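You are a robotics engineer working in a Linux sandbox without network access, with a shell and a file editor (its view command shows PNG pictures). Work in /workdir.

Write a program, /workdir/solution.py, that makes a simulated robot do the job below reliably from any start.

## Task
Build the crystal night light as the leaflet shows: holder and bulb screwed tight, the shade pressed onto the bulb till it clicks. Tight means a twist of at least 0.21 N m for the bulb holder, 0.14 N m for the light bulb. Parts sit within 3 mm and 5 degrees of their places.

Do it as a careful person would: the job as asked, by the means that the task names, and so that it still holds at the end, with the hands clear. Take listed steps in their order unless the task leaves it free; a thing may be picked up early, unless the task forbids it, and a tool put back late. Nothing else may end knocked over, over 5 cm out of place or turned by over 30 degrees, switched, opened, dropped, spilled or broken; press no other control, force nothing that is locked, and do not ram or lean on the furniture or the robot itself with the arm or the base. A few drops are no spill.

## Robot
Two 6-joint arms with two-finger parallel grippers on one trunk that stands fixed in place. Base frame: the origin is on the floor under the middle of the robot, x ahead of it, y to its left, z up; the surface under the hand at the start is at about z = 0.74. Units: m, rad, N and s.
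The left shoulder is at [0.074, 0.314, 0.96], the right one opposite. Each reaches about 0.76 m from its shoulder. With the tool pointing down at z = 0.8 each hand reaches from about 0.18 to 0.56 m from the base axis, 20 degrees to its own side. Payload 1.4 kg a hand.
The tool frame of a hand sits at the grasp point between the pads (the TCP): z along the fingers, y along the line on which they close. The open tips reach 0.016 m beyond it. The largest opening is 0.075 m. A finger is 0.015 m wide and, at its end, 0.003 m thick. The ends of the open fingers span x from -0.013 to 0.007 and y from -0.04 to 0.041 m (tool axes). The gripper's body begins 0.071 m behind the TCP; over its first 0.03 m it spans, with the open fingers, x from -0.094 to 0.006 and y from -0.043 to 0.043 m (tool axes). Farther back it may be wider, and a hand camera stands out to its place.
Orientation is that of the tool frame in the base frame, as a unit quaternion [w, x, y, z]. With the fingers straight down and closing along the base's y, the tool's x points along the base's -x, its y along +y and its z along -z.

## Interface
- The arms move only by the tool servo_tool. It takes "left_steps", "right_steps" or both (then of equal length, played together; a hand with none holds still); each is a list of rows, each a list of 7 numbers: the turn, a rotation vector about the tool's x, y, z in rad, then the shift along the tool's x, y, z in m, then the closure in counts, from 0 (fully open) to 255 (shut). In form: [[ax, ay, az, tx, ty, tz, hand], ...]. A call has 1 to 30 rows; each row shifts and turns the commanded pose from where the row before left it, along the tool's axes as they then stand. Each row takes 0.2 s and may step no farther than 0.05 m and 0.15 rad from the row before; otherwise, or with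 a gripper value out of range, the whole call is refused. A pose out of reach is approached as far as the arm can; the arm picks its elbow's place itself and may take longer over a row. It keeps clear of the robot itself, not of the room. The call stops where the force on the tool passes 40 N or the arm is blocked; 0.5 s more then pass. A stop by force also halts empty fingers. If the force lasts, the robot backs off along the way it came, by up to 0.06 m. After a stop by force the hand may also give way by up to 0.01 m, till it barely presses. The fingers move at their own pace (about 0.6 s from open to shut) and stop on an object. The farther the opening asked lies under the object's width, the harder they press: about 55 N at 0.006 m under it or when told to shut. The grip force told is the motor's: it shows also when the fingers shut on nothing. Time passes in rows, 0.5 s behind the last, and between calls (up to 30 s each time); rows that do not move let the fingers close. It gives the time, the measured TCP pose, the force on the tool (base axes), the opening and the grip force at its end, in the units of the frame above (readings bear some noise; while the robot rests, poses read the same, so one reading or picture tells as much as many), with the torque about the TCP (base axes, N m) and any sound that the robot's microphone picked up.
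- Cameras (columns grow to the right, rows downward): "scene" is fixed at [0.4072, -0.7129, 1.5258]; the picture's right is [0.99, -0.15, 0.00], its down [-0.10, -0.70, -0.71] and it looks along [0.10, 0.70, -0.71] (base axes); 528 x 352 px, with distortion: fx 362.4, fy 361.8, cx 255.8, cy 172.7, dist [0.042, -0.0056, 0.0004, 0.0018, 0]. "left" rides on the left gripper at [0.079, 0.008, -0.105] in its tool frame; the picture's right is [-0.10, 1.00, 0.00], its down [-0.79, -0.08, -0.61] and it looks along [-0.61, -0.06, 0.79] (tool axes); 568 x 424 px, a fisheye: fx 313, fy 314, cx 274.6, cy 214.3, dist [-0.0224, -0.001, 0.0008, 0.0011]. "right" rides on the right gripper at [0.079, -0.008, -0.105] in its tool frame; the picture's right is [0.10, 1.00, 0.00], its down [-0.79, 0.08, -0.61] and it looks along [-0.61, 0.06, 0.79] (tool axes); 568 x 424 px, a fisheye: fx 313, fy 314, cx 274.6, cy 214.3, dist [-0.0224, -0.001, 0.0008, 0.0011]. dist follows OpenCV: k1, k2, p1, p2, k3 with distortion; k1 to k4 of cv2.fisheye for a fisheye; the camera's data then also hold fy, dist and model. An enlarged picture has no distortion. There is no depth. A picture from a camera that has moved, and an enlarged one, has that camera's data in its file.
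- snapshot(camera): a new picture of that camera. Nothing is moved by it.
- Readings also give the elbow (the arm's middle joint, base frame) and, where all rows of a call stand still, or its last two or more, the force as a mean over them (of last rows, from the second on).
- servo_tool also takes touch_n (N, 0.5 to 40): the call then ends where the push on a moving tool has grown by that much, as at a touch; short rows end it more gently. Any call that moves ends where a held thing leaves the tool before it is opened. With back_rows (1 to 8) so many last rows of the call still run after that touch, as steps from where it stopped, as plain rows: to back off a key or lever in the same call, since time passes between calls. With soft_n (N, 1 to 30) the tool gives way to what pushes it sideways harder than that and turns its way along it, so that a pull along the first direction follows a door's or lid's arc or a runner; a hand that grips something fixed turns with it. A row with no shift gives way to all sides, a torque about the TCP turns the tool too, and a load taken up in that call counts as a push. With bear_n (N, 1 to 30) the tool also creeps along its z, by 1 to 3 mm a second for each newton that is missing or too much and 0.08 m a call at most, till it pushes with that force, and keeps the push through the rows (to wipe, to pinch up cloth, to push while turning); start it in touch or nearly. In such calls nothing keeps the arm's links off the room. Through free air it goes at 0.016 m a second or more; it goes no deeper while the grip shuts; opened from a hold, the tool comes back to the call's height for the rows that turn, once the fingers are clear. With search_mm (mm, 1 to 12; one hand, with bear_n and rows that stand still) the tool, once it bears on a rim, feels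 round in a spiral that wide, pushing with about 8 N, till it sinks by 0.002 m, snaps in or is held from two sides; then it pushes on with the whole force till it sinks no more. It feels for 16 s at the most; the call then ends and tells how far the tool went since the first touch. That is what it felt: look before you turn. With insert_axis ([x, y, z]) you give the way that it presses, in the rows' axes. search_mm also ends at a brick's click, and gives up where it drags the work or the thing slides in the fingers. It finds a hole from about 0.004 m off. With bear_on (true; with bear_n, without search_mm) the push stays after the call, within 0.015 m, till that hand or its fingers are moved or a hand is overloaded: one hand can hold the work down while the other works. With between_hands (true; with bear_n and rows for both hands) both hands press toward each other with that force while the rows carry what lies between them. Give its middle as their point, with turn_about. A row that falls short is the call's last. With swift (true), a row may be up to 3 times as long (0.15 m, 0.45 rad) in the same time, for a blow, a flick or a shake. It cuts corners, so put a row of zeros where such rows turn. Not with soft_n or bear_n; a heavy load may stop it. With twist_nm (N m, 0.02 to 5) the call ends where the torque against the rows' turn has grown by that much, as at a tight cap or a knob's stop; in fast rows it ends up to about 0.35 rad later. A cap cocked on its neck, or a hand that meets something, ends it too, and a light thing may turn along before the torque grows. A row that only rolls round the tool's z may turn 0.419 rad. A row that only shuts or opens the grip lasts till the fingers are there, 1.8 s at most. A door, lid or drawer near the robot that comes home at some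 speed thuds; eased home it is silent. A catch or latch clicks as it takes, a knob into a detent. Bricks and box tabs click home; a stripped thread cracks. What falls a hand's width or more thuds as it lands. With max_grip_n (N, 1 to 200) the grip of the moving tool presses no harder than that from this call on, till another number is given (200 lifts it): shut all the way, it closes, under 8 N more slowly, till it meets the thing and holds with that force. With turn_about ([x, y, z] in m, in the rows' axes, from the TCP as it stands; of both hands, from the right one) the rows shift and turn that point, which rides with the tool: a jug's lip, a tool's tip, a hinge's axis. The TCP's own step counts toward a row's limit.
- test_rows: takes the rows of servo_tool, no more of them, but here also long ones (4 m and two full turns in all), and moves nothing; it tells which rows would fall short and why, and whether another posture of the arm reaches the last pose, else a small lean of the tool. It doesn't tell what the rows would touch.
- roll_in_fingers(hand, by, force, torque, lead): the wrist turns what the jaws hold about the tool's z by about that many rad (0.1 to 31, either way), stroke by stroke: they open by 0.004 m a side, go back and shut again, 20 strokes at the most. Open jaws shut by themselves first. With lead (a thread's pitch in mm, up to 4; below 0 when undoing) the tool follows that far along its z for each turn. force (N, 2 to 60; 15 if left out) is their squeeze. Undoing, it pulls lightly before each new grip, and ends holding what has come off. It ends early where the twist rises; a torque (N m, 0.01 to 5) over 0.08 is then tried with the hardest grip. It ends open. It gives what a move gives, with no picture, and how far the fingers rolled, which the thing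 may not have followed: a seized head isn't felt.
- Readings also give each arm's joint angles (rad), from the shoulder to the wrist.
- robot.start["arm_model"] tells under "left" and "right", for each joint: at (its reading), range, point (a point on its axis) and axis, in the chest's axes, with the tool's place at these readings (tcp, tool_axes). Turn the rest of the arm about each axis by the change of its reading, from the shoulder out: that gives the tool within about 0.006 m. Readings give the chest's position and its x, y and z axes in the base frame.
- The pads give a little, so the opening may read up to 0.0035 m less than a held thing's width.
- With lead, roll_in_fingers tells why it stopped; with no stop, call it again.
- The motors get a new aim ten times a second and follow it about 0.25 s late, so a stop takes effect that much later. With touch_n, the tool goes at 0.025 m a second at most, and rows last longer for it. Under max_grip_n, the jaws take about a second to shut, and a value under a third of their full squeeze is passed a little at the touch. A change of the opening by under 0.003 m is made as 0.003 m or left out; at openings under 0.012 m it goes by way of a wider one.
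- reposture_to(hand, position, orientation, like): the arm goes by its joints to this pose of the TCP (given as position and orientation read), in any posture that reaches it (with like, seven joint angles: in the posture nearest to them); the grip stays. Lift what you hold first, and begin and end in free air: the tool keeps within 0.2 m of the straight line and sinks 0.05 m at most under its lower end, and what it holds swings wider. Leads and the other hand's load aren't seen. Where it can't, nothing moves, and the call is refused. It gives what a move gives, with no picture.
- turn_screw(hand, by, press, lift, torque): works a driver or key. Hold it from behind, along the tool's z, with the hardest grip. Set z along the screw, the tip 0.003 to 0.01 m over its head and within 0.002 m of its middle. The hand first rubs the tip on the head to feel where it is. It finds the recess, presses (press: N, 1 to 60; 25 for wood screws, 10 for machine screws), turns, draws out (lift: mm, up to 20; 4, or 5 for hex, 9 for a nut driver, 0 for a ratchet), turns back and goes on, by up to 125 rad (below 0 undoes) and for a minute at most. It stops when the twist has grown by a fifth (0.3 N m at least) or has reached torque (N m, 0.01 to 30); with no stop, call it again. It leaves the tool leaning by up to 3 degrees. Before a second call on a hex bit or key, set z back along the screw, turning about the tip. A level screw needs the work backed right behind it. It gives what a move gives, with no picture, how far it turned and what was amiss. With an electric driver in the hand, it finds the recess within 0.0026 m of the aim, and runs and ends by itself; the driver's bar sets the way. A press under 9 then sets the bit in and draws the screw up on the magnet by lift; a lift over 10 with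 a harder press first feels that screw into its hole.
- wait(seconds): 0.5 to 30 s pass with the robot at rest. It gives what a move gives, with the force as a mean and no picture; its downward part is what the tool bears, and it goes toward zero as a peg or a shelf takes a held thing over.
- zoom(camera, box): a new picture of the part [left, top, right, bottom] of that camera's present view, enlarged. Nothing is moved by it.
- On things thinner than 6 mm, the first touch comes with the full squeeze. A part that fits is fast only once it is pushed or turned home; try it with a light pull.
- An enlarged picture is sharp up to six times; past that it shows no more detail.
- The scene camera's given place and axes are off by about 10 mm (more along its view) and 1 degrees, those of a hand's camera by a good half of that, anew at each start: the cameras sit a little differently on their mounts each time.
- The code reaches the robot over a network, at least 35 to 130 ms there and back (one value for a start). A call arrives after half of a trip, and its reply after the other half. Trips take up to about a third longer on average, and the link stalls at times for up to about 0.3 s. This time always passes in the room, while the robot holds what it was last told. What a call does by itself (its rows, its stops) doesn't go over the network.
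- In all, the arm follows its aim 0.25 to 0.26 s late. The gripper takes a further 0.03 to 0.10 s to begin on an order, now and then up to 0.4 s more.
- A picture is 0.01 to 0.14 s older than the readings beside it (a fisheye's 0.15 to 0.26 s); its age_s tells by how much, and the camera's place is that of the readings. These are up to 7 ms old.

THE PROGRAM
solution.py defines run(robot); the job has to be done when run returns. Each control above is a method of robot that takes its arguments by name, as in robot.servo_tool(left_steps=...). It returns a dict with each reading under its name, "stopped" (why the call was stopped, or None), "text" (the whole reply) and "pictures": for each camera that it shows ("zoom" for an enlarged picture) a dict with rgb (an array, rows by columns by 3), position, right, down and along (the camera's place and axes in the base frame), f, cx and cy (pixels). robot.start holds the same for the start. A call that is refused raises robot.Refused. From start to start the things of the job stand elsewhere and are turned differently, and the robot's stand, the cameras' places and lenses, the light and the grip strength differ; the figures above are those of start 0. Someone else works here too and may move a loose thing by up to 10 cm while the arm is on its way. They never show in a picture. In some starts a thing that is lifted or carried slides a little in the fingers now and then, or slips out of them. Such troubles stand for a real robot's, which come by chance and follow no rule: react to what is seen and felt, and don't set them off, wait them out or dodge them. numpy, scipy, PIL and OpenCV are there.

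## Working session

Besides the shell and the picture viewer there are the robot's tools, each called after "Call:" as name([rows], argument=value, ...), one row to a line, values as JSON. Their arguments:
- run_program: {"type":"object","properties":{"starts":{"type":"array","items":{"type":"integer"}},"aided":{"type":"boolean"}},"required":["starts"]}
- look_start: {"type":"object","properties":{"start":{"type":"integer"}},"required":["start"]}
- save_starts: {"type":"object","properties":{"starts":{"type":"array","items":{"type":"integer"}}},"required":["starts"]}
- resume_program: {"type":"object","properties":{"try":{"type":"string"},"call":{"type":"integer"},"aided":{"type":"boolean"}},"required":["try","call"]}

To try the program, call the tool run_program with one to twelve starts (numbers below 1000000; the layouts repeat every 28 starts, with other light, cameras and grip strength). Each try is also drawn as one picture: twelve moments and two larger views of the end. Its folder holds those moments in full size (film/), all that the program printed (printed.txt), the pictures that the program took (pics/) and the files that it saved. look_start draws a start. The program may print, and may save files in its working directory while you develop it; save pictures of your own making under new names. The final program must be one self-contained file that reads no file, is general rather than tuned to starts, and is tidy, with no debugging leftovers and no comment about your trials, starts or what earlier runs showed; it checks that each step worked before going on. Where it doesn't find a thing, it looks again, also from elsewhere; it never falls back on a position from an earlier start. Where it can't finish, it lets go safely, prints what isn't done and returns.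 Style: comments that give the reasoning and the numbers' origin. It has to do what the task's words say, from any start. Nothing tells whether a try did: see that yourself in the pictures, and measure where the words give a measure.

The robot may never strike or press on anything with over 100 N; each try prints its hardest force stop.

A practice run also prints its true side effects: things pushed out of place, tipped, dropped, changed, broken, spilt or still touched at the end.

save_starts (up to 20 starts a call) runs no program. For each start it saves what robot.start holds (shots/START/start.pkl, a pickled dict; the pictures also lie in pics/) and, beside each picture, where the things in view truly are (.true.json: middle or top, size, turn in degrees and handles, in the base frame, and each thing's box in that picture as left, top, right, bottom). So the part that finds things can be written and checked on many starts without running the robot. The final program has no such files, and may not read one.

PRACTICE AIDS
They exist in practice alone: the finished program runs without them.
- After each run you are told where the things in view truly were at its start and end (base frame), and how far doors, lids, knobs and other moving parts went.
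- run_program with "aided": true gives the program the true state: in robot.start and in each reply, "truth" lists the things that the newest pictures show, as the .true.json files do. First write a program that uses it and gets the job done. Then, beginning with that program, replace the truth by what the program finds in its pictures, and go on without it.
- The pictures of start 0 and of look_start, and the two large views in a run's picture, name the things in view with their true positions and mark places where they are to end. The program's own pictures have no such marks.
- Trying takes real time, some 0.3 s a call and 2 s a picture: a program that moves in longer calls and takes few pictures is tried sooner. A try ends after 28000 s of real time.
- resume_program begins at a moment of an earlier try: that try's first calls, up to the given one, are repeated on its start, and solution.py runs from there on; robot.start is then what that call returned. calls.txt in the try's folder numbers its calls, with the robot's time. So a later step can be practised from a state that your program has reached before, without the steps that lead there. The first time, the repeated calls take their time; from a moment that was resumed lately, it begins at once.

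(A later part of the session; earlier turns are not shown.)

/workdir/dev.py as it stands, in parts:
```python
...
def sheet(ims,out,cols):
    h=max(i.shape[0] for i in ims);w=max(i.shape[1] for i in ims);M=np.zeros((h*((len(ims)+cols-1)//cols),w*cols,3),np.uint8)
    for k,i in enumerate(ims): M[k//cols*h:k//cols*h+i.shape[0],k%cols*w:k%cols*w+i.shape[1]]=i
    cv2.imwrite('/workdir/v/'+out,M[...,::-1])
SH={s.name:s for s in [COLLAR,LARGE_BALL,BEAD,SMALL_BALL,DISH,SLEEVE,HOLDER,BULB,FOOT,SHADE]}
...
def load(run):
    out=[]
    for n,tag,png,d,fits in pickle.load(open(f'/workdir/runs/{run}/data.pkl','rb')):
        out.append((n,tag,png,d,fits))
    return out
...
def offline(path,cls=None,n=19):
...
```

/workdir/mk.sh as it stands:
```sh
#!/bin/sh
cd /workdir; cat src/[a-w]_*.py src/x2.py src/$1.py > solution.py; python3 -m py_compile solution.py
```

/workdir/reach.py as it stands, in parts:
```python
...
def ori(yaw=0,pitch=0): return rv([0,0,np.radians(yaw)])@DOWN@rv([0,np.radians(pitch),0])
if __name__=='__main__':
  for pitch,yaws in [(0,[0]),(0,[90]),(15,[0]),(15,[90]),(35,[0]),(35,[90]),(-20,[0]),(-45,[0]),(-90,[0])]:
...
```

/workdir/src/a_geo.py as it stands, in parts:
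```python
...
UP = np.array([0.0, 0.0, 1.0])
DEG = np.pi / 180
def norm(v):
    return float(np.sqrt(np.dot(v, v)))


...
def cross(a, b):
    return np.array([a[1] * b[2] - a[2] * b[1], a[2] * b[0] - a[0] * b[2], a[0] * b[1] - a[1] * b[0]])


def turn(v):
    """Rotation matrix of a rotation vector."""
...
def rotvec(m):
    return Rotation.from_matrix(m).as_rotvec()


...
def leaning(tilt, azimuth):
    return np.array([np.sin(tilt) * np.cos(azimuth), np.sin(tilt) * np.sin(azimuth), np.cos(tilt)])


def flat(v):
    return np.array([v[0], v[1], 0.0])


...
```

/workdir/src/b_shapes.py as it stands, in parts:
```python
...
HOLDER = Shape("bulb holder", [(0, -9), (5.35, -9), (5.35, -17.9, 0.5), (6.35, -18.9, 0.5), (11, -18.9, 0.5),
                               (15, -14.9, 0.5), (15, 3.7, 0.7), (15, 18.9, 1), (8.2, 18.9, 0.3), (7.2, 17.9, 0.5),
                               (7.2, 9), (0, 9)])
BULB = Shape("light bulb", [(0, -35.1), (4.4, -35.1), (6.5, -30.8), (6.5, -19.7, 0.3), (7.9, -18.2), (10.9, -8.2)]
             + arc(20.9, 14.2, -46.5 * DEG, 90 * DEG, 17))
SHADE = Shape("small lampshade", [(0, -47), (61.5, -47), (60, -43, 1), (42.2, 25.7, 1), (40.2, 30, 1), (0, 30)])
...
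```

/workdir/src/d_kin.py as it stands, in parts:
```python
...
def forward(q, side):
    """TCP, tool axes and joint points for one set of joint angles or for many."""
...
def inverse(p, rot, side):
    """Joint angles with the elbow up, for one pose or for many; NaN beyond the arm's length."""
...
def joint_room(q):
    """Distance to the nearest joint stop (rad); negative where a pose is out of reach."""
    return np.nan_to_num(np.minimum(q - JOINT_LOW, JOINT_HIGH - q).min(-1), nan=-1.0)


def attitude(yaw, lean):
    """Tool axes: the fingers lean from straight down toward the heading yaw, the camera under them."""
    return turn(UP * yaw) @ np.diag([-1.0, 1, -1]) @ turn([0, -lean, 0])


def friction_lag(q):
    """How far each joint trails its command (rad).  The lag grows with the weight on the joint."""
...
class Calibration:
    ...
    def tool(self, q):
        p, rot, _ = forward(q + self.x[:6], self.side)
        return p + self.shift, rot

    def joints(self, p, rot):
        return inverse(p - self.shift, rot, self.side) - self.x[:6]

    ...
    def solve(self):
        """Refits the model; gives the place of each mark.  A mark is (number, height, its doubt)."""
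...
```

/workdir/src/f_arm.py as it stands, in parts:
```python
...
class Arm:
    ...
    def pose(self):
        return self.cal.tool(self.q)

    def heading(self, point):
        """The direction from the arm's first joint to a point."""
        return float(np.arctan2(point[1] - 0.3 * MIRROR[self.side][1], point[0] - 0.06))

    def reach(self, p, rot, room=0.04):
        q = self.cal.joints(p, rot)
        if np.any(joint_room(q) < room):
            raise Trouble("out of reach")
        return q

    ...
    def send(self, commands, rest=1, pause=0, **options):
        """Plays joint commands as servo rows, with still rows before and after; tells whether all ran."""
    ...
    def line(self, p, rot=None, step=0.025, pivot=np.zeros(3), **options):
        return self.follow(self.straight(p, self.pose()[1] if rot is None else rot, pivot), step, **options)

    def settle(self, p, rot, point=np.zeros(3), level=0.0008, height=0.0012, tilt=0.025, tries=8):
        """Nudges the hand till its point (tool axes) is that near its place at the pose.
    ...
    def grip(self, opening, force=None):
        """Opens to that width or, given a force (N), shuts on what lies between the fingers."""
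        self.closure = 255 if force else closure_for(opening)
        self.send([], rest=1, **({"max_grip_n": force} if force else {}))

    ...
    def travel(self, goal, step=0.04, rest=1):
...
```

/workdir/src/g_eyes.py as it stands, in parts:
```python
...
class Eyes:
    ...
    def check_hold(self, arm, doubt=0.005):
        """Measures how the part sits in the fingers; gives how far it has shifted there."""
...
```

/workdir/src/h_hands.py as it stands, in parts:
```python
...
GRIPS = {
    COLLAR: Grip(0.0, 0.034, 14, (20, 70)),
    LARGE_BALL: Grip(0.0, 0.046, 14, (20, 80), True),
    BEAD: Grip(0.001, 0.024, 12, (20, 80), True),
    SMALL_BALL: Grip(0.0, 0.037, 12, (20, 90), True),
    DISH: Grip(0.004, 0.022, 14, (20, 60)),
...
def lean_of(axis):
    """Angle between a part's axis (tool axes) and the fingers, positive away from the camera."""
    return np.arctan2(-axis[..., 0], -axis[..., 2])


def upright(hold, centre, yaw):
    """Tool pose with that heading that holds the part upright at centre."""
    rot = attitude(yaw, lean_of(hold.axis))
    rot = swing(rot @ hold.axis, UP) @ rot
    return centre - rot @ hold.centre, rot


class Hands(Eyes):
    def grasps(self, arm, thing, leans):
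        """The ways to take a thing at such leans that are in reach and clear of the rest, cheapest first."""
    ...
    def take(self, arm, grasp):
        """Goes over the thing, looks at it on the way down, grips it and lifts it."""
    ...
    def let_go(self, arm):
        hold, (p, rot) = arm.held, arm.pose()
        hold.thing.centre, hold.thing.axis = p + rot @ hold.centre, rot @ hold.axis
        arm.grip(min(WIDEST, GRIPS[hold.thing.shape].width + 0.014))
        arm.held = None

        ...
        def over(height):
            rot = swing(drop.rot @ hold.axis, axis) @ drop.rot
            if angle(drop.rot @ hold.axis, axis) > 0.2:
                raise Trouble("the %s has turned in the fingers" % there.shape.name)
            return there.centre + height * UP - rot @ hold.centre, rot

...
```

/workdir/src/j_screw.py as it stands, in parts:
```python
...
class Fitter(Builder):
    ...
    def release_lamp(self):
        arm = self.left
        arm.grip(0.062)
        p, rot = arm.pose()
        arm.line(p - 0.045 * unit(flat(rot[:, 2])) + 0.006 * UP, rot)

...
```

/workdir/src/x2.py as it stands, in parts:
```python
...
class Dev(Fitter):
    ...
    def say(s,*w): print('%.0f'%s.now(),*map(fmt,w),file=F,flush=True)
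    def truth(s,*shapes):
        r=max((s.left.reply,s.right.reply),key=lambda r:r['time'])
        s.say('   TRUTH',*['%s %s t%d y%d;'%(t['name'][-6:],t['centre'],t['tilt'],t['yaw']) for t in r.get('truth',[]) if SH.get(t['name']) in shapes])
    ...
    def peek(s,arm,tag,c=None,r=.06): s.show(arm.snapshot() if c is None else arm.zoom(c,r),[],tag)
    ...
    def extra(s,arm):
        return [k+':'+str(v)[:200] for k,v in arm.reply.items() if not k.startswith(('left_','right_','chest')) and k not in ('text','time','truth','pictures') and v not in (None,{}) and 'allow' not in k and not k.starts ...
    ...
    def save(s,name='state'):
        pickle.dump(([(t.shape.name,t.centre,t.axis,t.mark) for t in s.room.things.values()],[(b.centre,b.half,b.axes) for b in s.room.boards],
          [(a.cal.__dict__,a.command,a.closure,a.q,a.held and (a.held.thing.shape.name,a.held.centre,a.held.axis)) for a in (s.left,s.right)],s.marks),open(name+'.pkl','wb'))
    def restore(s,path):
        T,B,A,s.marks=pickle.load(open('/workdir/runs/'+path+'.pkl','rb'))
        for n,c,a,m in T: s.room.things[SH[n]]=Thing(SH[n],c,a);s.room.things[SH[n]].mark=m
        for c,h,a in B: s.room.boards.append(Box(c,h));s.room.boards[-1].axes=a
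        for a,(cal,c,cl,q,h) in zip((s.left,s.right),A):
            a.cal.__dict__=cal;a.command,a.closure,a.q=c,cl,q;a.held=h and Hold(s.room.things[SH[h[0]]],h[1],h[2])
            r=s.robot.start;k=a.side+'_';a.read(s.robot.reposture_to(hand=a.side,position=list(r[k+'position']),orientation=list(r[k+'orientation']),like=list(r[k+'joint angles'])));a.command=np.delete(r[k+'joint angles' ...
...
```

View /workdir/v/a.png

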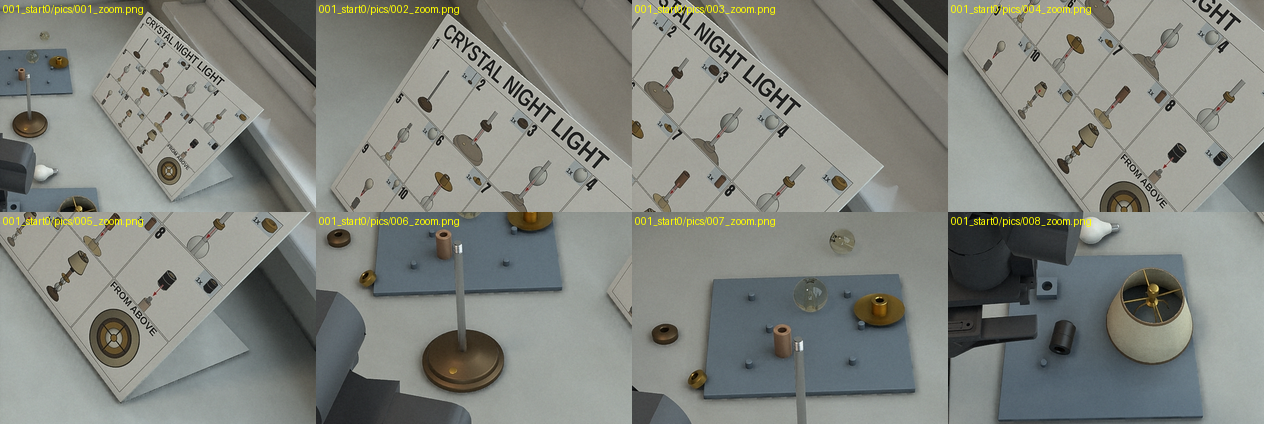

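View /workdir/v/b.png

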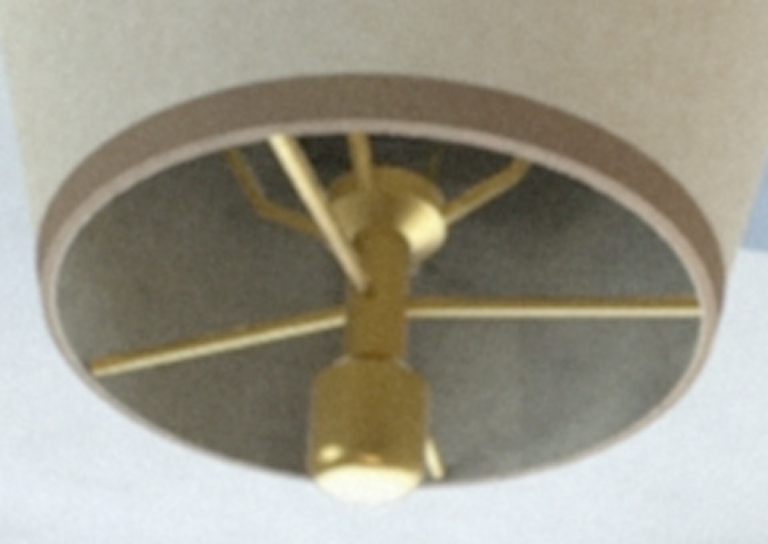

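```bash
cd /workdir; cat dev.py; cat > t20.py <<'E'
from dev import *
import glob
def jac(q,side):
    p,rot,_=forward(q,side);J=np.zeros((6,6))
    for i in range(6):
        d=np.zeros(6);d[i]=1e-5;p1,r1,_=forward(q+d,side);J[:3,i]=(p1-p)/1e-5;J[3:,i]=rotvec(r1@rot.T)/1e-5
    return J
for r in ['026','027','028','029','032','019']:
  M=pickle.load(open(glob.glob('runs/%s*/moves.pkl'%r)[0],'rb'))
  for side in ('left','right'):
    m=[x for x in M if x['side']==side and x['ok'] and x['rest']>0]
    if len(m)<10: continue
    tau=np.array([jac(x['q'],side).T@np.r_[x['F'],x['T']] for x in m]);e=np.array([x['q']-x['c'] for x in m])
    out=[]
    for i in range(6):
        A=np.c_[e[:,i],np.ones(len(e))];k,b=np.linalg.lstsq(A,tau[:,i],rcond=None)[0];out.append('%.1f(%.2f,%.2f)'%(k,b,np.std(A@[k,b]-tau[:,i])))
    print(r,side,len(m),*out)
E
python3 t20.py
```

```text
import pickle,glob,os,time,sys
for f in sorted(glob.glob('/workdir/src/[a-w]_*.py')): exec(open(f).read())
np.set_printoptions(precision=2,suppress=True,linewidth=170)
def draw(v,fits,text='',size=None,crop=None):
    im=np.clip(v.rgb,0,255).astype(np.uint8).copy()
    for f,col in zip(fits,[(255,0,0),(0,255,0),(0,255,255),(255,0,255)]*9):
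        _,_,w,u,n=v.lines(f.shape,f.centre,f.axis,5/v.scale(f.centre))
        for p in u:
            if np.abs(p).max()<5000: cv2.circle(im,tuple(int(x) for x in np.round(p*16)),8,col,-1,cv2.LINE_AA,4)
    if crop:
        f=fits[0];c=v.project(f.centre);r=f.shape.reach*v.scale(f.centre)*crop
        k=(size or 400)/2/r;im=cv2.warpAffine(im,np.float32([[k,0,k*(r-c[0])],[0,k,k*(r-c[1])]]),(size or 400,)*2,flags=cv2.INTER_CUBIC)
    elif size: im=cv2.resize(im,(size,int(size*im.shape[0]/im.shape[1])),interpolation=cv2.INTER_AREA)
    for i,t in enumerate(text.split('\n')): cv2.putText(im,t,(3,12+13*i),0,.42,(255,255,0),1,cv2.LINE_AA)
    return im
def sheet(ims,out,cols):
    h=max(i.shape[0] for i in ims);w=max(i.shape[1] for i in ims);M=np.zeros((h*((len(ims)+cols-1)//cols),w*cols,3),np.uint8)
    for k,i in enumerate(ims): M[k//cols*h:k//cols*h+i.shape[0],k%cols*w:k%cols*w+i.shape[1]]=i
    cv2.imwrite('/workdir/v/'+out,M[...,::-1])
SH={s.name:s for s in [COLLAR,LARGE_BALL,BEAD,SMALL_BALL,DISH,SLEEVE,HOLDER,BULB,FOOT,SHADE]}
def axes_all(tilts,step=20):
    return [leaning(t*DEG,a) for t in tilts for a in np.arange(0,2*np.pi,2*np.pi/max(1,int(360*np.sin(t*DEG)/step)))]
def load(run):
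    out=[]
    for n,tag,png,d,fits in pickle.load(open(f'/workdir/runs/{run}/data.pkl','rb')):
        out.append((n,tag,png,d,fits))
    return out
def mkview(e):
    n,tag,png,d,fits=e
    pic=dict(rgb=cv2.imdecode(png,1),f=d['f'][0],fy=d['f'][1],cx=d['c'][0],cy=d['c'][1])
    if d['k'] is not None: pic.update(model='fisheye',dist=d['k'])
    v=View(pic,d['eye'],d['axes']);v.q,v.tool,v.opening=d['q'],d['tool'],d['opening'];return v
SH['rod']=ROD
class FakeRobot:
    def __init__(s,n=19): s.start=pickle.load(open(f'/workdir/shots/{n}/start.pkl','rb'))
def offline(path,cls=None,n=19):
    j=(cls or Fitter)(FakeRobot(n))
    T,B,A,j.marks=pickle.load(open('/workdir/runs/'+path+'.pkl','rb'))
    for n,c,a,m in T: j.room.things[SH[n]]=Thing(SH[n],c,a);j.room.things[SH[n]].mark=m
    for c,h,a in B: j.room.boards.append(Box(c,h));j.room.boards[-1].axes=a
    for a,(cal,c,cl,q,h) in zip((j.left,j.right),A):
        a.cal.__dict__=cal;a.command,a.closure,a.q=c,cl,q;a.held=h and Hold(j.room.things[SH[h[0]]],h[1],h[2])
    return j
026 right 46 20.3(0.04,0.32) -4.8(0.09,0.42) 36.8(-0.10,0.51) -12.6(0.20,0.56) -2.4(-0.02,0.10) 2.4(0.06,0.08)
028 right 39 7.5(0.11,0.16) -6.1(0.03,0.35) 24.3(0.13,0.43) -7.8(-0.05,0.47) -0.4(-0.03,0.09) 2.3(0.09,0.05)
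029 right 38 20.3(-0.04,0.34) 4.2(-0.03,0.50) 10.1(0.24,0.53) -4.7(0.07,0.36) -3.5(-0.01,0.13) 0.4(-0.00,0.07)
032 right 23 15.2(0.02,0.24) 73.6(-0.30,1.50) 61.7(0.16,0.76) 6.8(-0.30,0.50) 0.8(0.02,0.10) 2.1(-0.00,0.03)Traceback (most recent call last):
  File "/workdir/t20.py", line 13, in <module>
    tau=np.array([jac(x['q'],side).T@np.r_[x['F'],x['T']] for x in m]);e=np.array([x['q']-x['c'] for x in m])
                                           ~^^^^^
KeyError: 'F'
```

```bash
cd /workdir
cat > src/e18.py <<'E'
def jac(q,side):
    p,rot,_=forward(q,side);J=np.zeros((6,6))
    for i in range(6):
        d=np.zeros(6);d[i]=1e-5;p1,r1,_=forward(q+d,side);J[:3,i]=(p1-p)/1e-5;J[3:,i]=rotvec(r1@rot.T)/1e-5
    return J
def tr(j,name):
    r=max((j.left.reply,j.right.reply),key=lambda r:r['time'])
    return [t for t in r['truth'] if t['name']==name][0]
def experiment(j):
    j.restore('029_start19/state');R=j.right;L=j.left;b=j.room.things[BULB];s=j.room.things[SHADE]
    GRIPS[SHADE].force=60
    bc=b.centre.copy();j.say('bulb',bc*1000)
    j.release_lamp();y=L.heading(bc)
    L.travel(L.reach(np.r_[bc[:2],1.0]-.17*leaning(np.pi/2,y),attitude(y,90*DEG)),rest=2)
    G=j.grasps(R,s,GRIPS[SHADE].leans)
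    def yaw_for(h):
        o=[(min(joint_room(R.cal.joints(*upright(h,bc+z*UP,y))) for z in (.04,.1)),y) for y in R.heading(bc)+np.arange(-60,61,10)*DEG];return max(o)
    G=[g for g in G if yaw_for(g.hold)[0]>.25];g=min(G,key=lambda g:g.cost+lean_of(g.hold.axis));j.say(g.kind,yaw_for(g.hold))
    j.take(R,g)
    h=R.held;j.truth(SHADE);y=yaw_for(h)[1];over=lambda z:upright(h,bc+z*UP,y)
    R.travel(R.reach(*over(.1)),rest=2);R.settle(*over(.1),h.centre,.0015,.003,.02);j.truth(SHADE,BULB);j.peek(L,'whole');j.peek(R,'whole')
    j.check_hold(R)
    R.line(*over(.06),.012,rest=2);R.settle(*over(.06),h.centre,.0007,.003,.01);j.truth(SHADE,BULB)
    p,rot=R.pose();off=flat(np.array(tr(j,BULB.name)['centre'])-tr(j,SHADE.name)['centre']);bc[:2]=(p+rot@h.centre+off)[:2];j.say('off',off*1000)
    j.save('over')
    for z in (.05,.044,.04,.036,.033,.030,.028,.026,.024,.022):
        e0=R.settle(*over(z),h.centre,.0008,.0012,.01,4);p,rot=R.pose();e=p+rot@h.centre-bc
        j.say('z',z,e0,e*1000,R.reply['right_contact_force'],(R.command-R.q)*1000,j.extra(R));j.truth(SHADE,BULB)
        if e[2]-z>.003: break
    j.check_hold(R)
    j.save('sat')
    p0,rot0=R.pose();goal=over(0);K=np.array([80,80,80,10,10,10.]);J=jac(R.q,'right');fix=np.zeros(6);way=J.T@[0,0,-1,0,0,0]
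    base=R.q+np.clip(way*50,-1,1)*friction_lag(R.q)*.8
    for F in (2,4,7,10,13,16,20,24,28,32,36):
        p,rot=R.pose();e=np.r_[(goal[0]-p)[:2],0,rotvec(goal[1]@rot.T)];fix+=.7*np.linalg.solve(J,e)
        ok=R.send(list(np.linspace(R.command,base+fix+way*F/K,4)[1:]),rest=2);p,rot=R.pose()
        j.say('press',F,ok,(p+rot@h.centre-bc)*1000,rotvec(goal[1]@rot.T)/DEG,R.reply['right_contact_force'],R.reply['right_torque'],(R.command-R.q)*1000,j.extra(R));j.truth(SHADE,BULB)
        if not ok or 'click' in R.reply['text']: break
    j.say(R.reply['text'][:300])
    R.send(list(np.linspace(R.command,R.q,9)[1:]));j.let_go(R);j.truth(SHADE,BULB);R.line(R.pose()[0]+.025*UP);j.truth(SHADE,BULB);j.peek(L,'whole');j.save()
E
./mk.sh e18
```

```text
(no output)
```

Call:
resume_program(try="029_start19", call=537, aided=true)

```text
start 19: the program ran to its end; ended at 829 s after 6 calls; force stops 0; side effects: none; picture: runs/033_start19/film.png
truly, at the start (base frame, m): night light foot middle [0.42, 0.024, 0.838], turned 45.0 degrees; bronze collar middle [0.533, 0.413, 0.751], turned -98.0 degrees; large crystal ball middle [0.284, 0.37, 0.769], turned 177.0 degrees; brass bead middle [0.428, 0.474, 0.746], turned -15.0 degrees; small crystal ball middle [0.501, 0.273, 0.764], turned 1.0 degrees; drip dish middle [0.385, 0.339, 0.759], turned -121.0 degrees; candle sleeve middle [0.413, 0.226, 0.767], turned 69.0 degrees; bulb holder middle [0.449, -0.145, 0.763], turned -100.0 degrees; light bulb middle [0.289, -0.176, 0.764], turned -59.0 degrees; small lampshade middle [0.434, -0.317, 0.795], turned -70.0 degrees; crystal ball board middle [0.405, 0.309, 0.749], turned -83.0 degrees; lampshade board middle [0.389, -0.208, 0.751], turned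 -96.0 degrees; folded blue t-shirt middle [0.415, -0.66, 0.771], turned -89.0 degrees; folded blue t-shirt middle [0.425, -0.655, 0.75], turned -91.0 degrees
truly, at the end (base frame, m): night light foot middle [0.408, 0.023, 0.838], turned 17.0 degrees; bronze collar middle [0.408, 0.023, 0.77], turned -171.0 degrees; large crystal ball middle [0.408, 0.024, 0.797], turned 34.0 degrees; brass bead middle [0.408, 0.023, 0.824], turned -111.0 degrees; small crystal ball middle [0.408, 0.023, 0.846], turned -64.0 degrees; drip dish middle [0.408, 0.023, 0.874], turned -174.0 degrees; candle sleeve middle [0.408, 0.023, 0.904], turned -1.0 degrees; bulb holder middle [0.408, 0.023, 0.942], turned -134.0 degrees; light bulb middle [0.408, 0.023, 0.98], turned 126.0 degrees; small lampshade middle [0.434, -0.317, 0.795], turned -70.0 degrees; crystal ball board middle [0.405, 0.309, 0.749], turned -83.0 degrees; lampshade board middle [0.389, -0.208, 0.751], turned -96.0 degrees; night light leaflet middle [0.767, 0.047, 0.873], turned -76.0 degrees
```

```bash
cd /workdir; cat runs/033*/log.txt | cut -c1-250
```

```text
826 resync [  0.    0.    0.   -1.6 -39.   -5. ] [-3.2 -1.2 -1.   1.2  1.5  1. ]
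827 resync [ 43.   10.6 -45.   49.  165.  155. ] [-5.2 -1.2  0.   0.8 -3.5 -1. ]
827 bulb [404.87  20.57 980.06]
Traceback (most recent call last):
  File "solution.py", line 1473, in run
    try: experiment(j)
         ~~~~~~~~~~^^^
  File "solution.py", line 1489, in experiment
    L.travel(L.reach(np.r_[bc[:2],1.0]-.17*leaning(np.pi/2,y),attitude(y,90*DEG)),rest=2)
             ~~~~~~~^^^^^^^^^^^^^^^^^^^^^^^^^^^^^^^^^^^^^^^^^^^^^^^^^^^^^^^^^^^^^
  File "solution.py", line 688, in reach
    raise Trouble("out of reach")
<run_path>.Trouble: out of reach
```

```bash
cd /workdir; sed -i 's/np.r_\[bc\[:2\],1.0\]-.17\*leaning(np.pi\/2,y),attitude(y,90\*DEG)/np.r_[bc[:2],1.01]-.16*leaning(np.pi\/2,y),attitude(y,78*DEG)/' src/e18.py; ./mk.sh e18; cat > t21.py <<'E'
from dev import *
j=offline('029_start19/state');L=j.left;bc=j.room.things[BULB].centre;y=L.heading(bc)
print(joint_room(L.cal.joints(np.r_[bc[:2],1.01]-.16*leaning(np.pi/2,y),attitude(y,78*DEG))))
E
python3 t21.py
```

```text
0.2488578328133677
```

Call:
resume_program(try="029_start19", call=537, aided=true)

```text
start 19: the program ran to its end; ended at 914 s after 76 calls; force stops 0; side effects: none; picture: runs/034_start19/film.png
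truly, at the start (base frame, m): night light foot middle [0.42, 0.024, 0.838], turned 45.0 degrees; bronze collar middle [0.533, 0.413, 0.751], turned -98.0 degrees; large crystal ball middle [0.284, 0.37, 0.769], turned 177.0 degrees; brass bead middle [0.428, 0.474, 0.746], turned -15.0 degrees; small crystal ball middle [0.501, 0.273, 0.764], turned 1.0 degrees; drip dish middle [0.385, 0.339, 0.759], turned -121.0 degrees; candle sleeve middle [0.413, 0.226, 0.767], turned 69.0 degrees; bulb holder middle [0.449, -0.145, 0.763], turned -100.0 degrees; light bulb middle [0.289, -0.176, 0.764], turned -59.0 degrees; small lampshade middle [0.434, -0.317, 0.795], turned -70.0 degrees; crystal ball board middle [0.405, 0.309, 0.749], turned -83.0 degrees; lampshade board middle [0.389, -0.208, 0.751], turned -96.0 degrees; folded blue t-shirt middle [0.415, -0.66, 0.771], turned -89.0 degrees; folded blue t-shirt middle [0.425, -0.655, 0.75], turned -91.0 degrees
truly, at the end (base frame, m): night light foot middle [0.408, 0.023, 0.838], turned 17.0 degrees; bronze collar middle [0.408, 0.022, 0.77], turned -171.0 degrees; large crystal ball middle [0.408, 0.024, 0.797], turned 34.0 degrees; brass bead middle [0.408, 0.023, 0.824], turned -111.0 degrees; small crystal ball middle [0.408, 0.023, 0.846], turned -64.0 degrees; drip dish middle [0.408, 0.023, 0.874], turned -174.0 degrees; candle sleeve middle [0.408, 0.023, 0.904], turned -1.0 degrees; bulb holder middle [0.408, 0.023, 0.942], turned -134.0 degrees; light bulb middle [0.408, 0.023, 0.98], turned 126.0 degrees; small lampshade middle [0.408, 0.023, 1.006], turned -27.0 degrees; crystal ball board middle [0.405, 0.309, 0.749], turned -83.0 degrees; lampshade board middle [0.389, -0.208, 0.751], turned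 -96.0 degrees; night light leaflet middle [0.767, 0.047, 0.873], turned -76.0 degrees
```

```bash
cd /workdir; cat runs/034*/log.txt | cut -c1-250
```

```text
826 resync [  0.    0.    0.   -1.6 -39.   -5. ] [-3.2 -1.2 -1.   1.2  1.5  1. ]
827 resync [ 43.   10.6 -45.   49.  165.  155. ] [-5.2 -1.2  0.   0.8 -3.5 -1. ]
827 bulb [404.87  20.57 980.06]
832 (45, np.int64(2)) (np.float64(0.38795420243324674), np.float64(0.748894850978305))
837 #0 pshade 0.77/0.70 measure [ 2.43  0.36 -2.06] 0.3483
839 #1 pshade 0.81/0.81 measure [ 1.7  -0.81  0.88] 0.2905
840 #2 pshade 0.83/0.85 measure [-1.19 -0.41 -1.04] 0.425
843 at grasp 0.7891 2 [ 0.46  0.4  -0.64]
844 gripped 0.0136 52.1 [27.   -0.52 37.49] [28.28  0.   38.28]
845 #3 pshade 0.79/0.91 hold [1.9  0.23 0.53] 0.7391 [28.91  0.23 38.02] 44.9 -0.4159
845    TRUTH pshade [0.43, -0.317, 0.833] t1 y-70;
852    TRUTH t bulb [0.408, 0.023, 0.98] t0 y126; pshade [0.404, 0.023, 1.084] t3 y-27;
852 #4 whole
852 #5 whole
852 #6 pshade 0.54/0.93 hold [-0.27  0.14  6.83] 1.696 [28.64  0.38 44.85] 46.5 0.1574
860    TRUTH t bulb [0.408, 0.023, 0.98] t0 y126; pshade [0.402, 0.018, 1.044] t4 y-27;
860 off [6. 5. 0.]
865 z 0.05 2.836 [ 0.13 -1.46 46.6 ] [0.4, 1.4, 0.1] [-10.45  24.91  32.01  22.2    5.56 -10.46] []
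865    TRUTH t bulb [0.408, 0.023, 0.98] t0 y126; pshade [0.408, 0.022, 1.032] t4 y-28;
870 z 0.044 4.105 [-2.69  0.71 39.07] [2.2, 1.5, 0.4] [  9.59 -21.11  26.03 -10.86   6.56 -10.46] []
870    TRUTH t bulb [0.408, 0.023, 0.98] t0 y126; pshade [0.406, 0.024, 1.026] t3 y-27;
874 z 0.04 1.348 [ 1.08  0.03 41.59] [2.5, 0.8, 1.8] [  9.8  -19.11  32.91 -16.13   6.56 -10.46] []
874    TRUTH t bulb [0.408, 0.023, 0.98] t0 y126; pshade [0.409, 0.024, 1.028] t4 y-28;
877 z 0.036 0.9255 [-0.19  0.25 34.89] [2.3, 1.3, 0.8] [  9.75 -18.11  32.48 -15.06   6.56 -13.32] []
877    TRUTH t bulb [0.408, 0.023, 0.98] t0 y126; pshade [0.408, 0.024, 1.021] t4 y-28;
878 z 0.033 0.7189 [ 0.36  0.45 33.56] [2.2, 1.5, 0.2] [  9.75 -25.12  45.68 -29.13   6.56 -13.08] []
878    TRUTH t bulb [0.408, 0.023, 0.98] t0 y126; pshade [0.409, 0.024, 1.02] t4 y-27;
882 z 0.03 2.049 [-1.04  0.54 32.46] [-2.3, -1.0, -2.1] [-14.3   22.03   4.85  17.54   3.56  16.28] []
882    TRUTH t bulb [0.408, 0.023, 0.98] t0 y126; pshade [0.408, 0.023, 1.018] t4 y-27;
887 z 0.028 1.962 [ 0.42 -0.44 25.65] [-0.4, 0.0, 0.7] [  9.19  21.03  33.88 -14.08 -14.8   -9.89] []
887    TRUTH t bulb [0.408, 0.023, 0.98] t0 y126; pshade [0.409, 0.023, 1.011] t4 y-28;
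887 z 0.026 0.7681 [ 0.42 -0.44 25.65] [-0.4, 0.0, 0.7] [  9.19  21.03  33.88 -14.08 -14.8   -9.89] []
887    TRUTH t bulb [0.408, 0.023, 0.98] t0 y126; pshade [0.409, 0.023, 1.011] t4 y-28;
892 z 0.024 1.498 [-0.13  1.19 24.34] [0.2, 0.7, -0.4] [-13.12 -16.37  31.88 -18.58  -9.32 -11.76] []
892    TRUTH t bulb [0.408, 0.023, 0.98] t0 y126; pshade [0.408, 0.024, 1.01] t4 y-27;
896 z 0.022 1.544 [ 0.85 -0.81 23.85] [2.3, 2.1, 1.3] [  8.55 -15.08  44.37  31.85  -0.2   12.44] []
896    TRUTH t bulb [0.408, 0.023, 0.98] t0 y126; pshade [0.409, 0.022, 1.01] t4 y-28;
896 #7 pshade 0.53/0.91 hold [-0.13 -0.15 -0.87] 0.6699 [28.5   0.23 43.98] 45.83 0.251
898 press 2 True [-0.29 -2.01 24.1 ] [0.1  0.72 0.29] [-2.5, -1.5, 0.5] [-0.06, 0.02, 0.0] [-1.95 35.64  9.06 52.1  -9.52  0.86] []
898    TRUTH t bulb [0.408, 0.023, 0.98] t0 y126; pshade [0.409, 0.022, 1.01] t4 y-28;
900 press 4 True [ 0.11 -1.3  22.39] [0.66 0.07 0.12] [-1.8, -2.3, 1.4] [-0.01, 0.04, -0.01] [ -3.89  38.71  28.58  66.43 -16.4    3.38] []
900    TRUTH t bulb [0.408, 0.023, 0.98] t0 y126; pshade [0.408, 0.023, 1.008] t2 y-27;
901 press 7 True [-0.08 -1.66 20.43] [ 0.95 -0.13  0.04] [0.4, -1.1, 4.6] [-0.04, 0.16, -0.03] [ -5.89  48.33  49.94  93.94 -24.12   7.48] []
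901    TRUTH t bulb [0.408, 0.023, 0.98] t0 y126; pshade [0.407, 0.023, 1.008] t1 y-27;
903 press 10 True [-0.79 -0.92 20.48] [ 0.65 -0.46 -0.26] [0.5, 0.5, 8.4] [-0.12, 0.0, -0.03] [ -5.32  57.33  79.02 115.18 -20.94  10.97] []
903    TRUTH t bulb [0.408, 0.023, 0.98] t0 y126; pshade [0.407, 0.023, 1.007] t0 y-27;
904 press 13 True [-0.4  -0.58 19.97] [ 0.59 -0.39 -0.26] [1.0, 0.5, 13.9] [-0.07, 0.0, 0.03] [ -5.49  66.73 104.25 141.81 -21.03  14.96] []
904    TRUTH t bulb [0.408, 0.023, 0.98] t0 y126; pshade [0.408, 0.023, 1.007] t0 y-27;
906 press 16 True [-0.67 -1.1  18.2 ] [ 0.41 -0.12 -0.22] [0.0, -0.2, 14.8] [-0.09, -0.06, 0.06] [ -5.66  85.52 109.16 184.47 -22.12  18.95] []
906    TRUTH t bulb [0.408, 0.023, 0.98] t0 y126; pshade [0.408, 0.023, 1.007] t0 y-27;
908 press 20 True [-1.91 -3.01 14.19] [ 0.85 -0.5  -0.24] [-1.4, -0.3, 18.4] [-0.02, -0.17, 0.01] [ -4.83 106.25 122.2  228.43 -23.06  24.98] ['heard:snap']
908    TRUTH t bulb [0.408, 0.023, 0.98] t0 y126; pshade [0.408, 0.023, 1.006] t0 y-27;
  STOP stopped in row 5 (right hand): the arm was blocked; the commanded pose is now the measured one
910 press 24 False [ 0.28  2.15 19.82] [-0.7   0.11 -0.13] [-0.8, 0.3, 1.8] [0.01, -0.05, -0.01] [0. 0. 0. 0. 0. 0.] ['stops so far:1']
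910    TRUTH t bulb [0.408, 0.023, 0.98] t0 y126; pshade [0.408, 0.023, 1.006] t0 y-27;
910 time: 909.7
left_position: [0.2835, 0.1296, 0.9844]
left_orientation: [0.549, 0.263, 0.759, -0.232]
left_contact_force: [0.0, 0.5, -0.2]
left_mean force: [0.15, 0.35, 0.05]
left_torque: [0.01, 0.0, 0.0]
left_gripper_width: 0.0618
left_grasp_force: 0.0
left_joint angles: [0.541, -0.887, 0.0, 2.817, -
913    TRUTH t bulb [0.408, 0.023, 0.98] t0 y126; pshade [0.408, 0.023, 1.006] t0 y-27;
914    TRUTH t bulb [0.408, 0.023, 0.98] t0 y126; pshade [0.408, 0.023, 1.006] t0 y-27;
914 #8 whole
```

```bash
cd /workdir
cat > src/e19.py <<'E'
def jac(q,side):
    p,rot,_=forward(q,side);J=np.zeros((6,6))
    for i in range(6):
        d=np.zeros(6);d[i]=1e-5;p1,r1,_=forward(q+d,side);J[:3,i]=(p1-p)/1e-5;J[3:,i]=rotvec(r1@rot.T)/1e-5
    return J
def experiment(j):
    R=j.right;R.grip(0,30);K=np.array([80,80,80,10,10,10.])
    for lean,step,rest,rows in ((45,4,2,3),(45,2,2,3),(45,2,0,2),(45,4,0,6),(30,4,2,3)):
        rot=attitude(.8,lean*DEG);P=np.array([.36,.03,.76])
        R.travel(R.reach(P+.03*UP,rot))
        for z in np.arange(0,.06,.005):
            R.line(P-z*UP,rot,rest=2);e=R.pose()[0][2]-(P[2]-z)
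            if e>.006: break
        goal=R.pose();J=jac(R.q,'right');fix=np.zeros(6);way=J.T@[0,0,-1,0,0,0]
        base=R.q+np.clip(way*50,-1,1)*friction_lag(R.q)*.8;j.say('==',lean,step,rest,rows,goal[0]*1000)
        for F in np.arange(4,41,step):
            ok=R.send(list(np.linspace(R.command,base+way*F/K,rows+1)[1:]),rest=rest);p,rot=R.pose();c=R.cal.tool(R.command)
            j.say(F,ok,(p-goal[0])*1000,R.reply['right_contact_force'],'off',norm(c[0]-p)*1000,norm(rotvec(c[1]@rot.T)),(R.command-R.q)[1:4]*1000)
            if not ok: break
        R.send(list(np.linspace(R.command,R.q,12)[1:]));R.line(R.pose()[0]+.03*UP)
E
./mk.sh e19
```

```text
(no output)
```

Call:
run_program(starts=[5], aided=true)

```text
start 5: the program ran to its end; ended at 97 s after 60 calls; force stops 1, the hardest at 40 N; side effects: none; picture: runs/035_start5/film.png
truly, at the start (base frame, m): night light foot middle [0.426, 0.094, 0.838], turned 46.0 degrees; bronze collar middle [0.524, 0.394, 0.754], turned -17.0 degrees; large crystal ball middle [0.447, 0.344, 0.769], turned -70.0 degrees; brass bead middle [0.293, 0.43, 0.754], turned -107.0 degrees; small crystal ball middle [0.48, 0.259, 0.764], turned 177.0 degrees; drip dish middle [0.26, 0.224, 0.755], turned 35.0 degrees; candle sleeve middle [0.384, 0.426, 0.767], turned 55.0 degrees; bulb holder middle [0.319, -0.328, 0.763], turned 21.0 degrees; light bulb middle [0.273, -0.223, 0.764], turned -134.0 degrees; small lampshade middle [0.414, -0.114, 0.795], turned -111.0 degrees; crystal ball board middle [0.4, 0.344, 0.749], turned -88.0 degrees; lampshade board middle [0.375, -0.213, 0.751], turned -83.0 degrees; folded blue t-shirt middle [0.415, -0.66, 0.771], turned -89.0 degrees; folded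 blue t-shirt middle [0.425, -0.656, 0.75], turned -91.0 degrees
truly, at the end (base frame, m): night light foot middle [0.427, 0.099, 0.838], turned 42.0 degrees; bronze collar middle [0.524, 0.394, 0.754], turned -17.0 degrees; large crystal ball middle [0.447, 0.344, 0.769], turned -70.0 degrees; brass bead middle [0.293, 0.43, 0.754], turned -107.0 degrees; small crystal ball middle [0.48, 0.259, 0.764], turned 177.0 degrees; drip dish middle [0.26, 0.224, 0.755], turned 35.0 degrees; candle sleeve middle [0.384, 0.426, 0.767], turned 55.0 degrees; bulb holder middle [0.319, -0.328, 0.763], turned 21.0 degrees; light bulb middle [0.273, -0.223, 0.764], turned -134.0 degrees; small lampshade middle [0.318, 0.068, 0.787], turned -129.0 degrees; lampshade board middle [0.375, -0.213, 0.751], turned -83.0 degrees; crystal ball board middle [0.4, 0.344, 0.749], turned -88.0 degrees; night light leaflet middle [0.71, 0.003, 0.873], turned -87.0 degrees
```

```bash
cd /workdir; cat runs/035*/log.txt | cut -c1-150
```

```text
8 == 45 4 2 3 [362.38  35.81 767.23]
10 4 True [-3.   -3.36 -4.64] [-0.1, 0.4, 6.8] off 42.26 0.1235 [33.57 24.83 65.09]
12 8 True [-3.93 -4.15 -6.05] [0.8, 0.3, 8.2] off 70 0.2118 [ 53.17  37.87 120.75]
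13 12 True [-5.16 -5.47 -7.86] [1.0, 0.3, 12.1] off 96.61 0.2961 [ 72.76  51.9  171.42]
  STOP stopped in row 5 (right hand): the arm was blocked (hand on something outside); the commanded pose is now the measured one
15 16 False [-3.37 -3.52 -5.  ] [-0.8, -2.6, 5.4] off 0 0 [0. 0. 0.]
23 == 45 2 2 3 [354.84  25.2  761.66]
25 4 True [-0.91  0.12 -0.36] [-2.4, -1.8, 12.0] off 46.1 0.1362 [37.66 26.31 72.19]
26 6 True [-1.12 -0.12 -0.55] [-1.4, -0.5, 12.7] off 59.79 0.1822 [ 48.13  30.06 103.94]
28 8 True [-1.75 -0.83 -1.16] [-1.0, -1.5, 13.0] off 72.61 0.224 [ 58.61  34.81 130.49]
29 10 True [-2.3  -1.44 -1.7 ] [-0.9, -0.2, 14.1] off 85.48 0.2643 [ 69.08  41.57 153.64]
31 12 True [-2.75 -1.57 -2.54] [-1.1, -0.6, 14.9] off 98.41 0.3068 [ 77.55  48.32 180.78]
33 14 True [-5.11 -2.26 -3.87] [0.8, -0.6, 17.4] off 109.6 0.3461 [ 88.03  50.08 207.93]
34 16 True [-6.19 -2.97 -5.22] [0.9, 0.8, 18.8] off 121.3 0.3865 [ 96.5   54.83 235.08]
  STOP stopped in row 5 (right hand): the arm was blocked (hand on something outside); the commanded pose is now the measured one
36 18 False [-2.32  0.25 -0.69] [0.3, -0.7, 2.3] off 0 0 [0. 0. 0.]
  STOP stopped in row 4 (right hand): the force on the tool passed its limit at 40 N (the readings are from after the stop); the commanded pose is now
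44 == 45 2 0 2 [358.42  28.74 761.79]
45 4 True [-0.25 -0.21 -0.22] [-2.1, -0.8, 10.7] off 47.03 0.1389 [38.06 26.44 74.32]
46 6 True [-0.76 -0.28 -1.07] [-0.6, 0.1, 9.6] off 60.48 0.1819 [ 46.66  33.26 101.95]
47 8 True [-0.89 -0.43 -1.21] [-0.9, 0.4, 11.2] off 74.45 0.2259 [ 57.26  40.08 128.58]
48 10 True [-1.74 -0.75 -1.76] [0.3, 0.8, 12.7] off 87.58 0.2671 [ 67.86  46.9  152.21]
49 12 True [-2.14 -1.2  -2.45] [-1.0, 0.5, 13.5] off 100.7 0.3091 [ 77.46  53.72 177.85]
50 14 True [-3.1  -2.02 -3.26] [-0.6, 1.0, 15.1] off 113.1 0.3512 [ 88.06  57.54 205.48]
51 16 True [-4.48 -3.57 -5.17] [0.2, 1.2, 16.2] off 124 0.3902 [ 96.66  60.36 233.11]
  STOP stopped in row 2 (right hand): the arm was blocked (hand on something outside); the commanded pose is now the measured one
52 18 False [-1.28 -0.06 -0.72] [-1.1, -1.6, 3.6] off 0 0 [0. 0. 0.]
60 == 45 4 0 6 [355.66  25.65 762.2 ]
62 4 True [-1.18 -0.76 -0.9 ] [-2.4, -0.3, 11.9] off 45.1 0.134 [37.73 24.35 71.91]
64 8 True [-1.97 -0.61 -1.17] [-1.1, -1.1, 12.4] off 72.59 0.2217 [ 58.72  36.9  125.96]
66 12 True [-3.47 -2.04 -3.08] [1.2, -0.1, 15.6] off 97.36 0.3043 [ 77.71  46.45 180.01]
67 16 True [-5.44 -3.62 -5.23] [0.2, 0.3, 17.5] off 121.2 0.3859 [ 96.71  55.   234.06]
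  STOP stopped in row 6 (right hand): the arm was blocked (hand on something outside); the commanded pose is now the measured one
70 20 False [-2.59 -1.13 -2.08] [0.7, 0.0, 2.8] off 0 0 [0. 0. 0.]
79 == 30 4 2 3 [353.46  24.   760.25]
80 4 True [-0.97  0.06 -0.19] [-0.3, -1.6, 12.3] off 37.91 0.1078 [38.55 25.57 43.61]
82 8 True [-1.28 -0.29 -0.34] [-0.4, -0.2, 13.3] off 58.43 0.1691 [59.41 38.33 71.36]
84 12 True [-2.26 -1.13 -1.  ] [0.6, -0.6, 18.4] off 77.67 0.2285 [80.27 49.1  99.11]
85 16 True [-4.1  -3.17 -3.04] [0.3, -0.3, 21.3] off 94.6 0.2829 [ 99.12  57.86 125.86]
87 20 True [-6.09 -3.59 -4.61] [0.8, -0.4, 24.1] off 112.4 0.3413 [117.98  67.63 155.61]
88 24 True [-7.78 -5.48 -8.84] [1.2, 0.9, 26.3] off 127.8 0.3926 [128.84  80.4  183.37]
90 28 True [-8.55 -5.35 -9.65] [0.9, 1.7, 29.6] off 146.4 0.454 [147.69  93.16 213.12]
91 32 True [ -9.39  -6.28 -10.95] [1.1, 2.7, 33.2] off 163.7 0.5134 [166.55 103.93 242.87]
  STOP stopped in row 3 (right hand): the arm was blocked (hand on something outside); the commanded pose is now the measured one
92 36 False [-3.92 -1.18 -1.64] [0.2, -0.9, 1.8] off 0 0 [0. 0. 0.]
```

```bash
cd /workdir
cat > t22.py <<'E'
from dev import *
def jac(q,side):
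    p,rot,_=forward(q,side);J=np.zeros((6,6))
    for i in range(6):
        d=np.zeros(6);d[i]=1e-5;p1,r1,_=forward(q+d,side);J[:3,i]=(p1-p)/1e-5;J[3:,i]=rotvec(r1@rot.T)/1e-5
    return J
K=np.array([80,80,80,10,10,10.])
for z in (1.046,1.06):
  for r in (.34,.36,.38,.40,.42,.44,.46,.48,.5):
    best=[]
    for lean in range(0,60,2):
        for yaw in range(-90,91,10):
            rot=attitude(yaw*DEG,lean*DEG);c=np.array([.06+r,.3,z]);p=c-rot@[0,0,.008]
            q=inverse(p,rot,'left')
            if joint_room(q)<.03: continue
            J=jac(q,'left');w=J.T@np.r_[0,0,-1,np.cross(c-p,[0,0,-1])]/K
            cmd=q+30*w
            best.append((((.235-friction_lag(q))/np.abs(w+1e-9)).min(),lean,yaw,q[3],joint_room(cmd)))
    best.sort(reverse=True);print(z,r,np.round(best[0],2),np.round(max(b for b in best if b[2]==0),2))
E
python3 t22.py
```

```text
1.046 0.34 [55.22 28.   60.    1.41  0.02] [54.7  18.    0.    1.32  0.11]
1.046 0.36 [ 51.64  28.   -60.     1.43   0.01] [51.19 18.    0.    1.34  0.09]
1.046 0.38 [48.58 30.   60.    1.43 -0.  ] [48.16 20.    0.    1.31  0.09]
1.046 0.4 [ 45.72  30.   -60.     1.46  -0.04] [45.36 20.    0.    1.35  0.06]
1.046 0.42 [43.25 32.   60.    1.48 -0.06] [42.82 20.    0.    1.4   0.01]
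1.046 0.44 [40.87 30.   50.    1.44 -0.05] [40.61 22.    0.    1.39 -0.01]
1.046 0.46 [38.83 32.   50.    1.47 -0.1 ] [35.53 24.    0.    1.4  -0.04]
1.046 0.48 [33.87 36.   50.    1.45 -0.1 ] [31.07 26.    0.    1.42 -0.09]
1.046 0.5 [28.47 42.   50.    1.35 -0.04] [24.86 30.    0.    1.33 -0.05]
1.06 0.34 [55.18 28.   60.    1.48 -0.04] [54.66 18.    0.    1.38  0.05]
1.06 0.36 [51.6  28.   60.    1.49 -0.06] [51.15 18.    0.    1.41  0.03]
1.06 0.38 [48.54 30.   60.    1.5  -0.07] [48.12 20.    0.    1.38  0.02]
1.06 0.4 [ 45.62  28.   -50.     1.45  -0.05] [45.31 20.    0.    1.42 -0.02]
1.06 0.42 [43.05 28.   50.    1.5  -0.1 ] [42.76 20.    0.    1.49 -0.08]
1.06 0.44 [40.54 22.    0.    1.49 -0.11] [40.54 22.    0.    1.49 -0.11]
1.06 0.46 [34.2  30.   40.    1.49 -0.14] [31.07 26.    0.    1.41 -0.08]
1.06 0.48 [ 30.23  40.   -50.     1.41  -0.09] [24.86 30.    0.    1.31 -0.03]
1.06 0.5 [27.19 44.   50.    1.38 -0.09] [22.62 32.    0.    1.33 -0.07]
```

```bash
cd /workdir; ls shots/0 shots/0/pics; python3 - <<'E'
import json,glob
d=json.load(open(glob.glob('/workdir/shots/3/**/*scene*.true.json',recursive=True)[0]))
print(json.dumps(d)[:1500])
E
cat > t23.py <<'E'
from dev import *
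import json
def truth(n):
    T={}
    for f in glob.glob('/workdir/shots/%d/**/*.true.json'%n,recursive=True):
        d=json.load(open(f))
        for t in (d if isinstance(d,list) else d['things']): T[t['name']]=t
    return T
if __name__=='__main__':
  ims=[]
  for n in range(20):
    T=truth(n);k=280;im=np.full((int(.8*k),int(1.25*k),3),235,np.uint8)
    px=lambda p:(int((.65-p[1])*k*16),int((.9-p[0])*k*16))
    for nm,t in sorted(T.items(),key=lambda x:'board' not in x[0]):
        c=np.array(t['centre'])
        if nm in SH:
            col={'foot':(120,70,20),'llar':(90,50,0),'ball':(0,160,160),'bead':(220,170,0),'dish':(220,170,0),'eeve':(230,120,110),'lder':(0,0,0),'bulb':(255,0,255),'hade':(190,180,120)}[nm[-4:]]
            cv2.circle(im,px(c),int(SH[nm].radius*k*16),col,-1,cv2.LINE_AA,4)
            if t['tilt']>4 and SH[nm] not in (HOLDER,):cv2.putText(im,'%d'%t['tilt'],(px(c)[0]//16+5,px(c)[1]//16),0,.33,(255,0,0),1,cv2.LINE_AA)
        else:
            R=turn(UP*t['yaw']*DEG);s=np.array(t['size'])/2
            P=np.array([px(c+R@[a*s[0],b*s[1],0]) for a,b in((1,1),(1,-1),(-1,-1),(-1,1))])
            cv2.fillConvexPoly(im,P,(130,160,210) if 'board' in nm else (200,200,200),cv2.LINE_AA,4)
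    for y in(.3,-.3):
        for r in(.44,.62):cv2.circle(im,px([.06,y]),int(r*k*16),(0,150,0),1,cv2.LINE_AA,4)
    cv2.line(im,px([.171,.435]),px([.171,-.435]),(0,0,0),1,cv2.LINE_AA,4)
    cv2.putText(im,str(n),(3,14),0,.5,(0,0,0),1);im[:,-1]=0;im[-1]=0;ims.append(im)
  sheet(ims,'a.png',4)
E
python3 t23.py
```

```text
shots/0:
pics
start.pkl

shots/0/pics:
000_left.json
000_left.png
000_left.true.json
000_right.json
000_right.png
000_right.true.json
000_scene.json
000_scene.png
000_scene.true.json
{"time_s": 0.0, "things": [{"name": "night light foot", "centre": [0.609, -0.047, 0.838], "size": [0.104, 0.104, 0.196], "yaw": 150.0, "tilt": 0, "foot_top_z": [0.74, 0.936], "box": [295, 146, 330, 197]}, {"name": "bronze collar", "centre": [0.614, 0.347, 0.754], "size": [0.034, 0.034, 0.012], "yaw": -160.0, "tilt": 0, "foot_top_z": [0.748, 0.76], "box": [249, 111, 258, 119]}, {"name": "large crystal ball", "centre": [0.389, 0.314, 0.769], "size": [0.046, 0.046, 0.042], "yaw": -118.0, "tilt": 0, "foot_top_z": [0.748, 0.79], "box": [192, 132, 206, 146]}, {"name": "brass bead", "centre": [0.526, 0.118, 0.746], "size": [0.024, 0.024, 0.012], "yaw": -21.0, "tilt": 0, "foot_top_z": [0.74, 0.752], "box": [259, 163, 266, 170]}, {"name": "small crystal ball", "centre": [0.379, 0.254, 0.764], "size": [0.037, 0.037, 0.033], "yaw": -10.0, "tilt": 0, "foot_top_z": [0.748, 0.781], "box": [197, 146, 209, 157]}, {"name": "drip dish", "centre": [0.64, 0.192, 0.757], "size": [0.068, 0.068, 0.022], "yaw": 72.0, "tilt": 19, "foot_top_z": [0.734, 0.78], "box": [272, 132, 291, 146]}, {"name": "candle sleeve", "centre": [0.527, 0.373, 0.767], "size": [0.022, 0.022, 0.038], "yaw": -43.0, "tilt": 0, "foot_top_z": [0.748, 0.786], "box": [225, 109, 231, 122]}, {"name": "bulb holder", "centre": [0.399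, -0.29, 0.763], "size": [0.03, 0.03, 0.038], "yaw": -33.0, "tilt": 90, "foot_top_z": [0.748, 0.778]}, {"name": "light bulb", "centre": [0.42, -0.422, 0.764], "size": [0.042, 0.04, 0.07], "yaw": 64.0, "til
```

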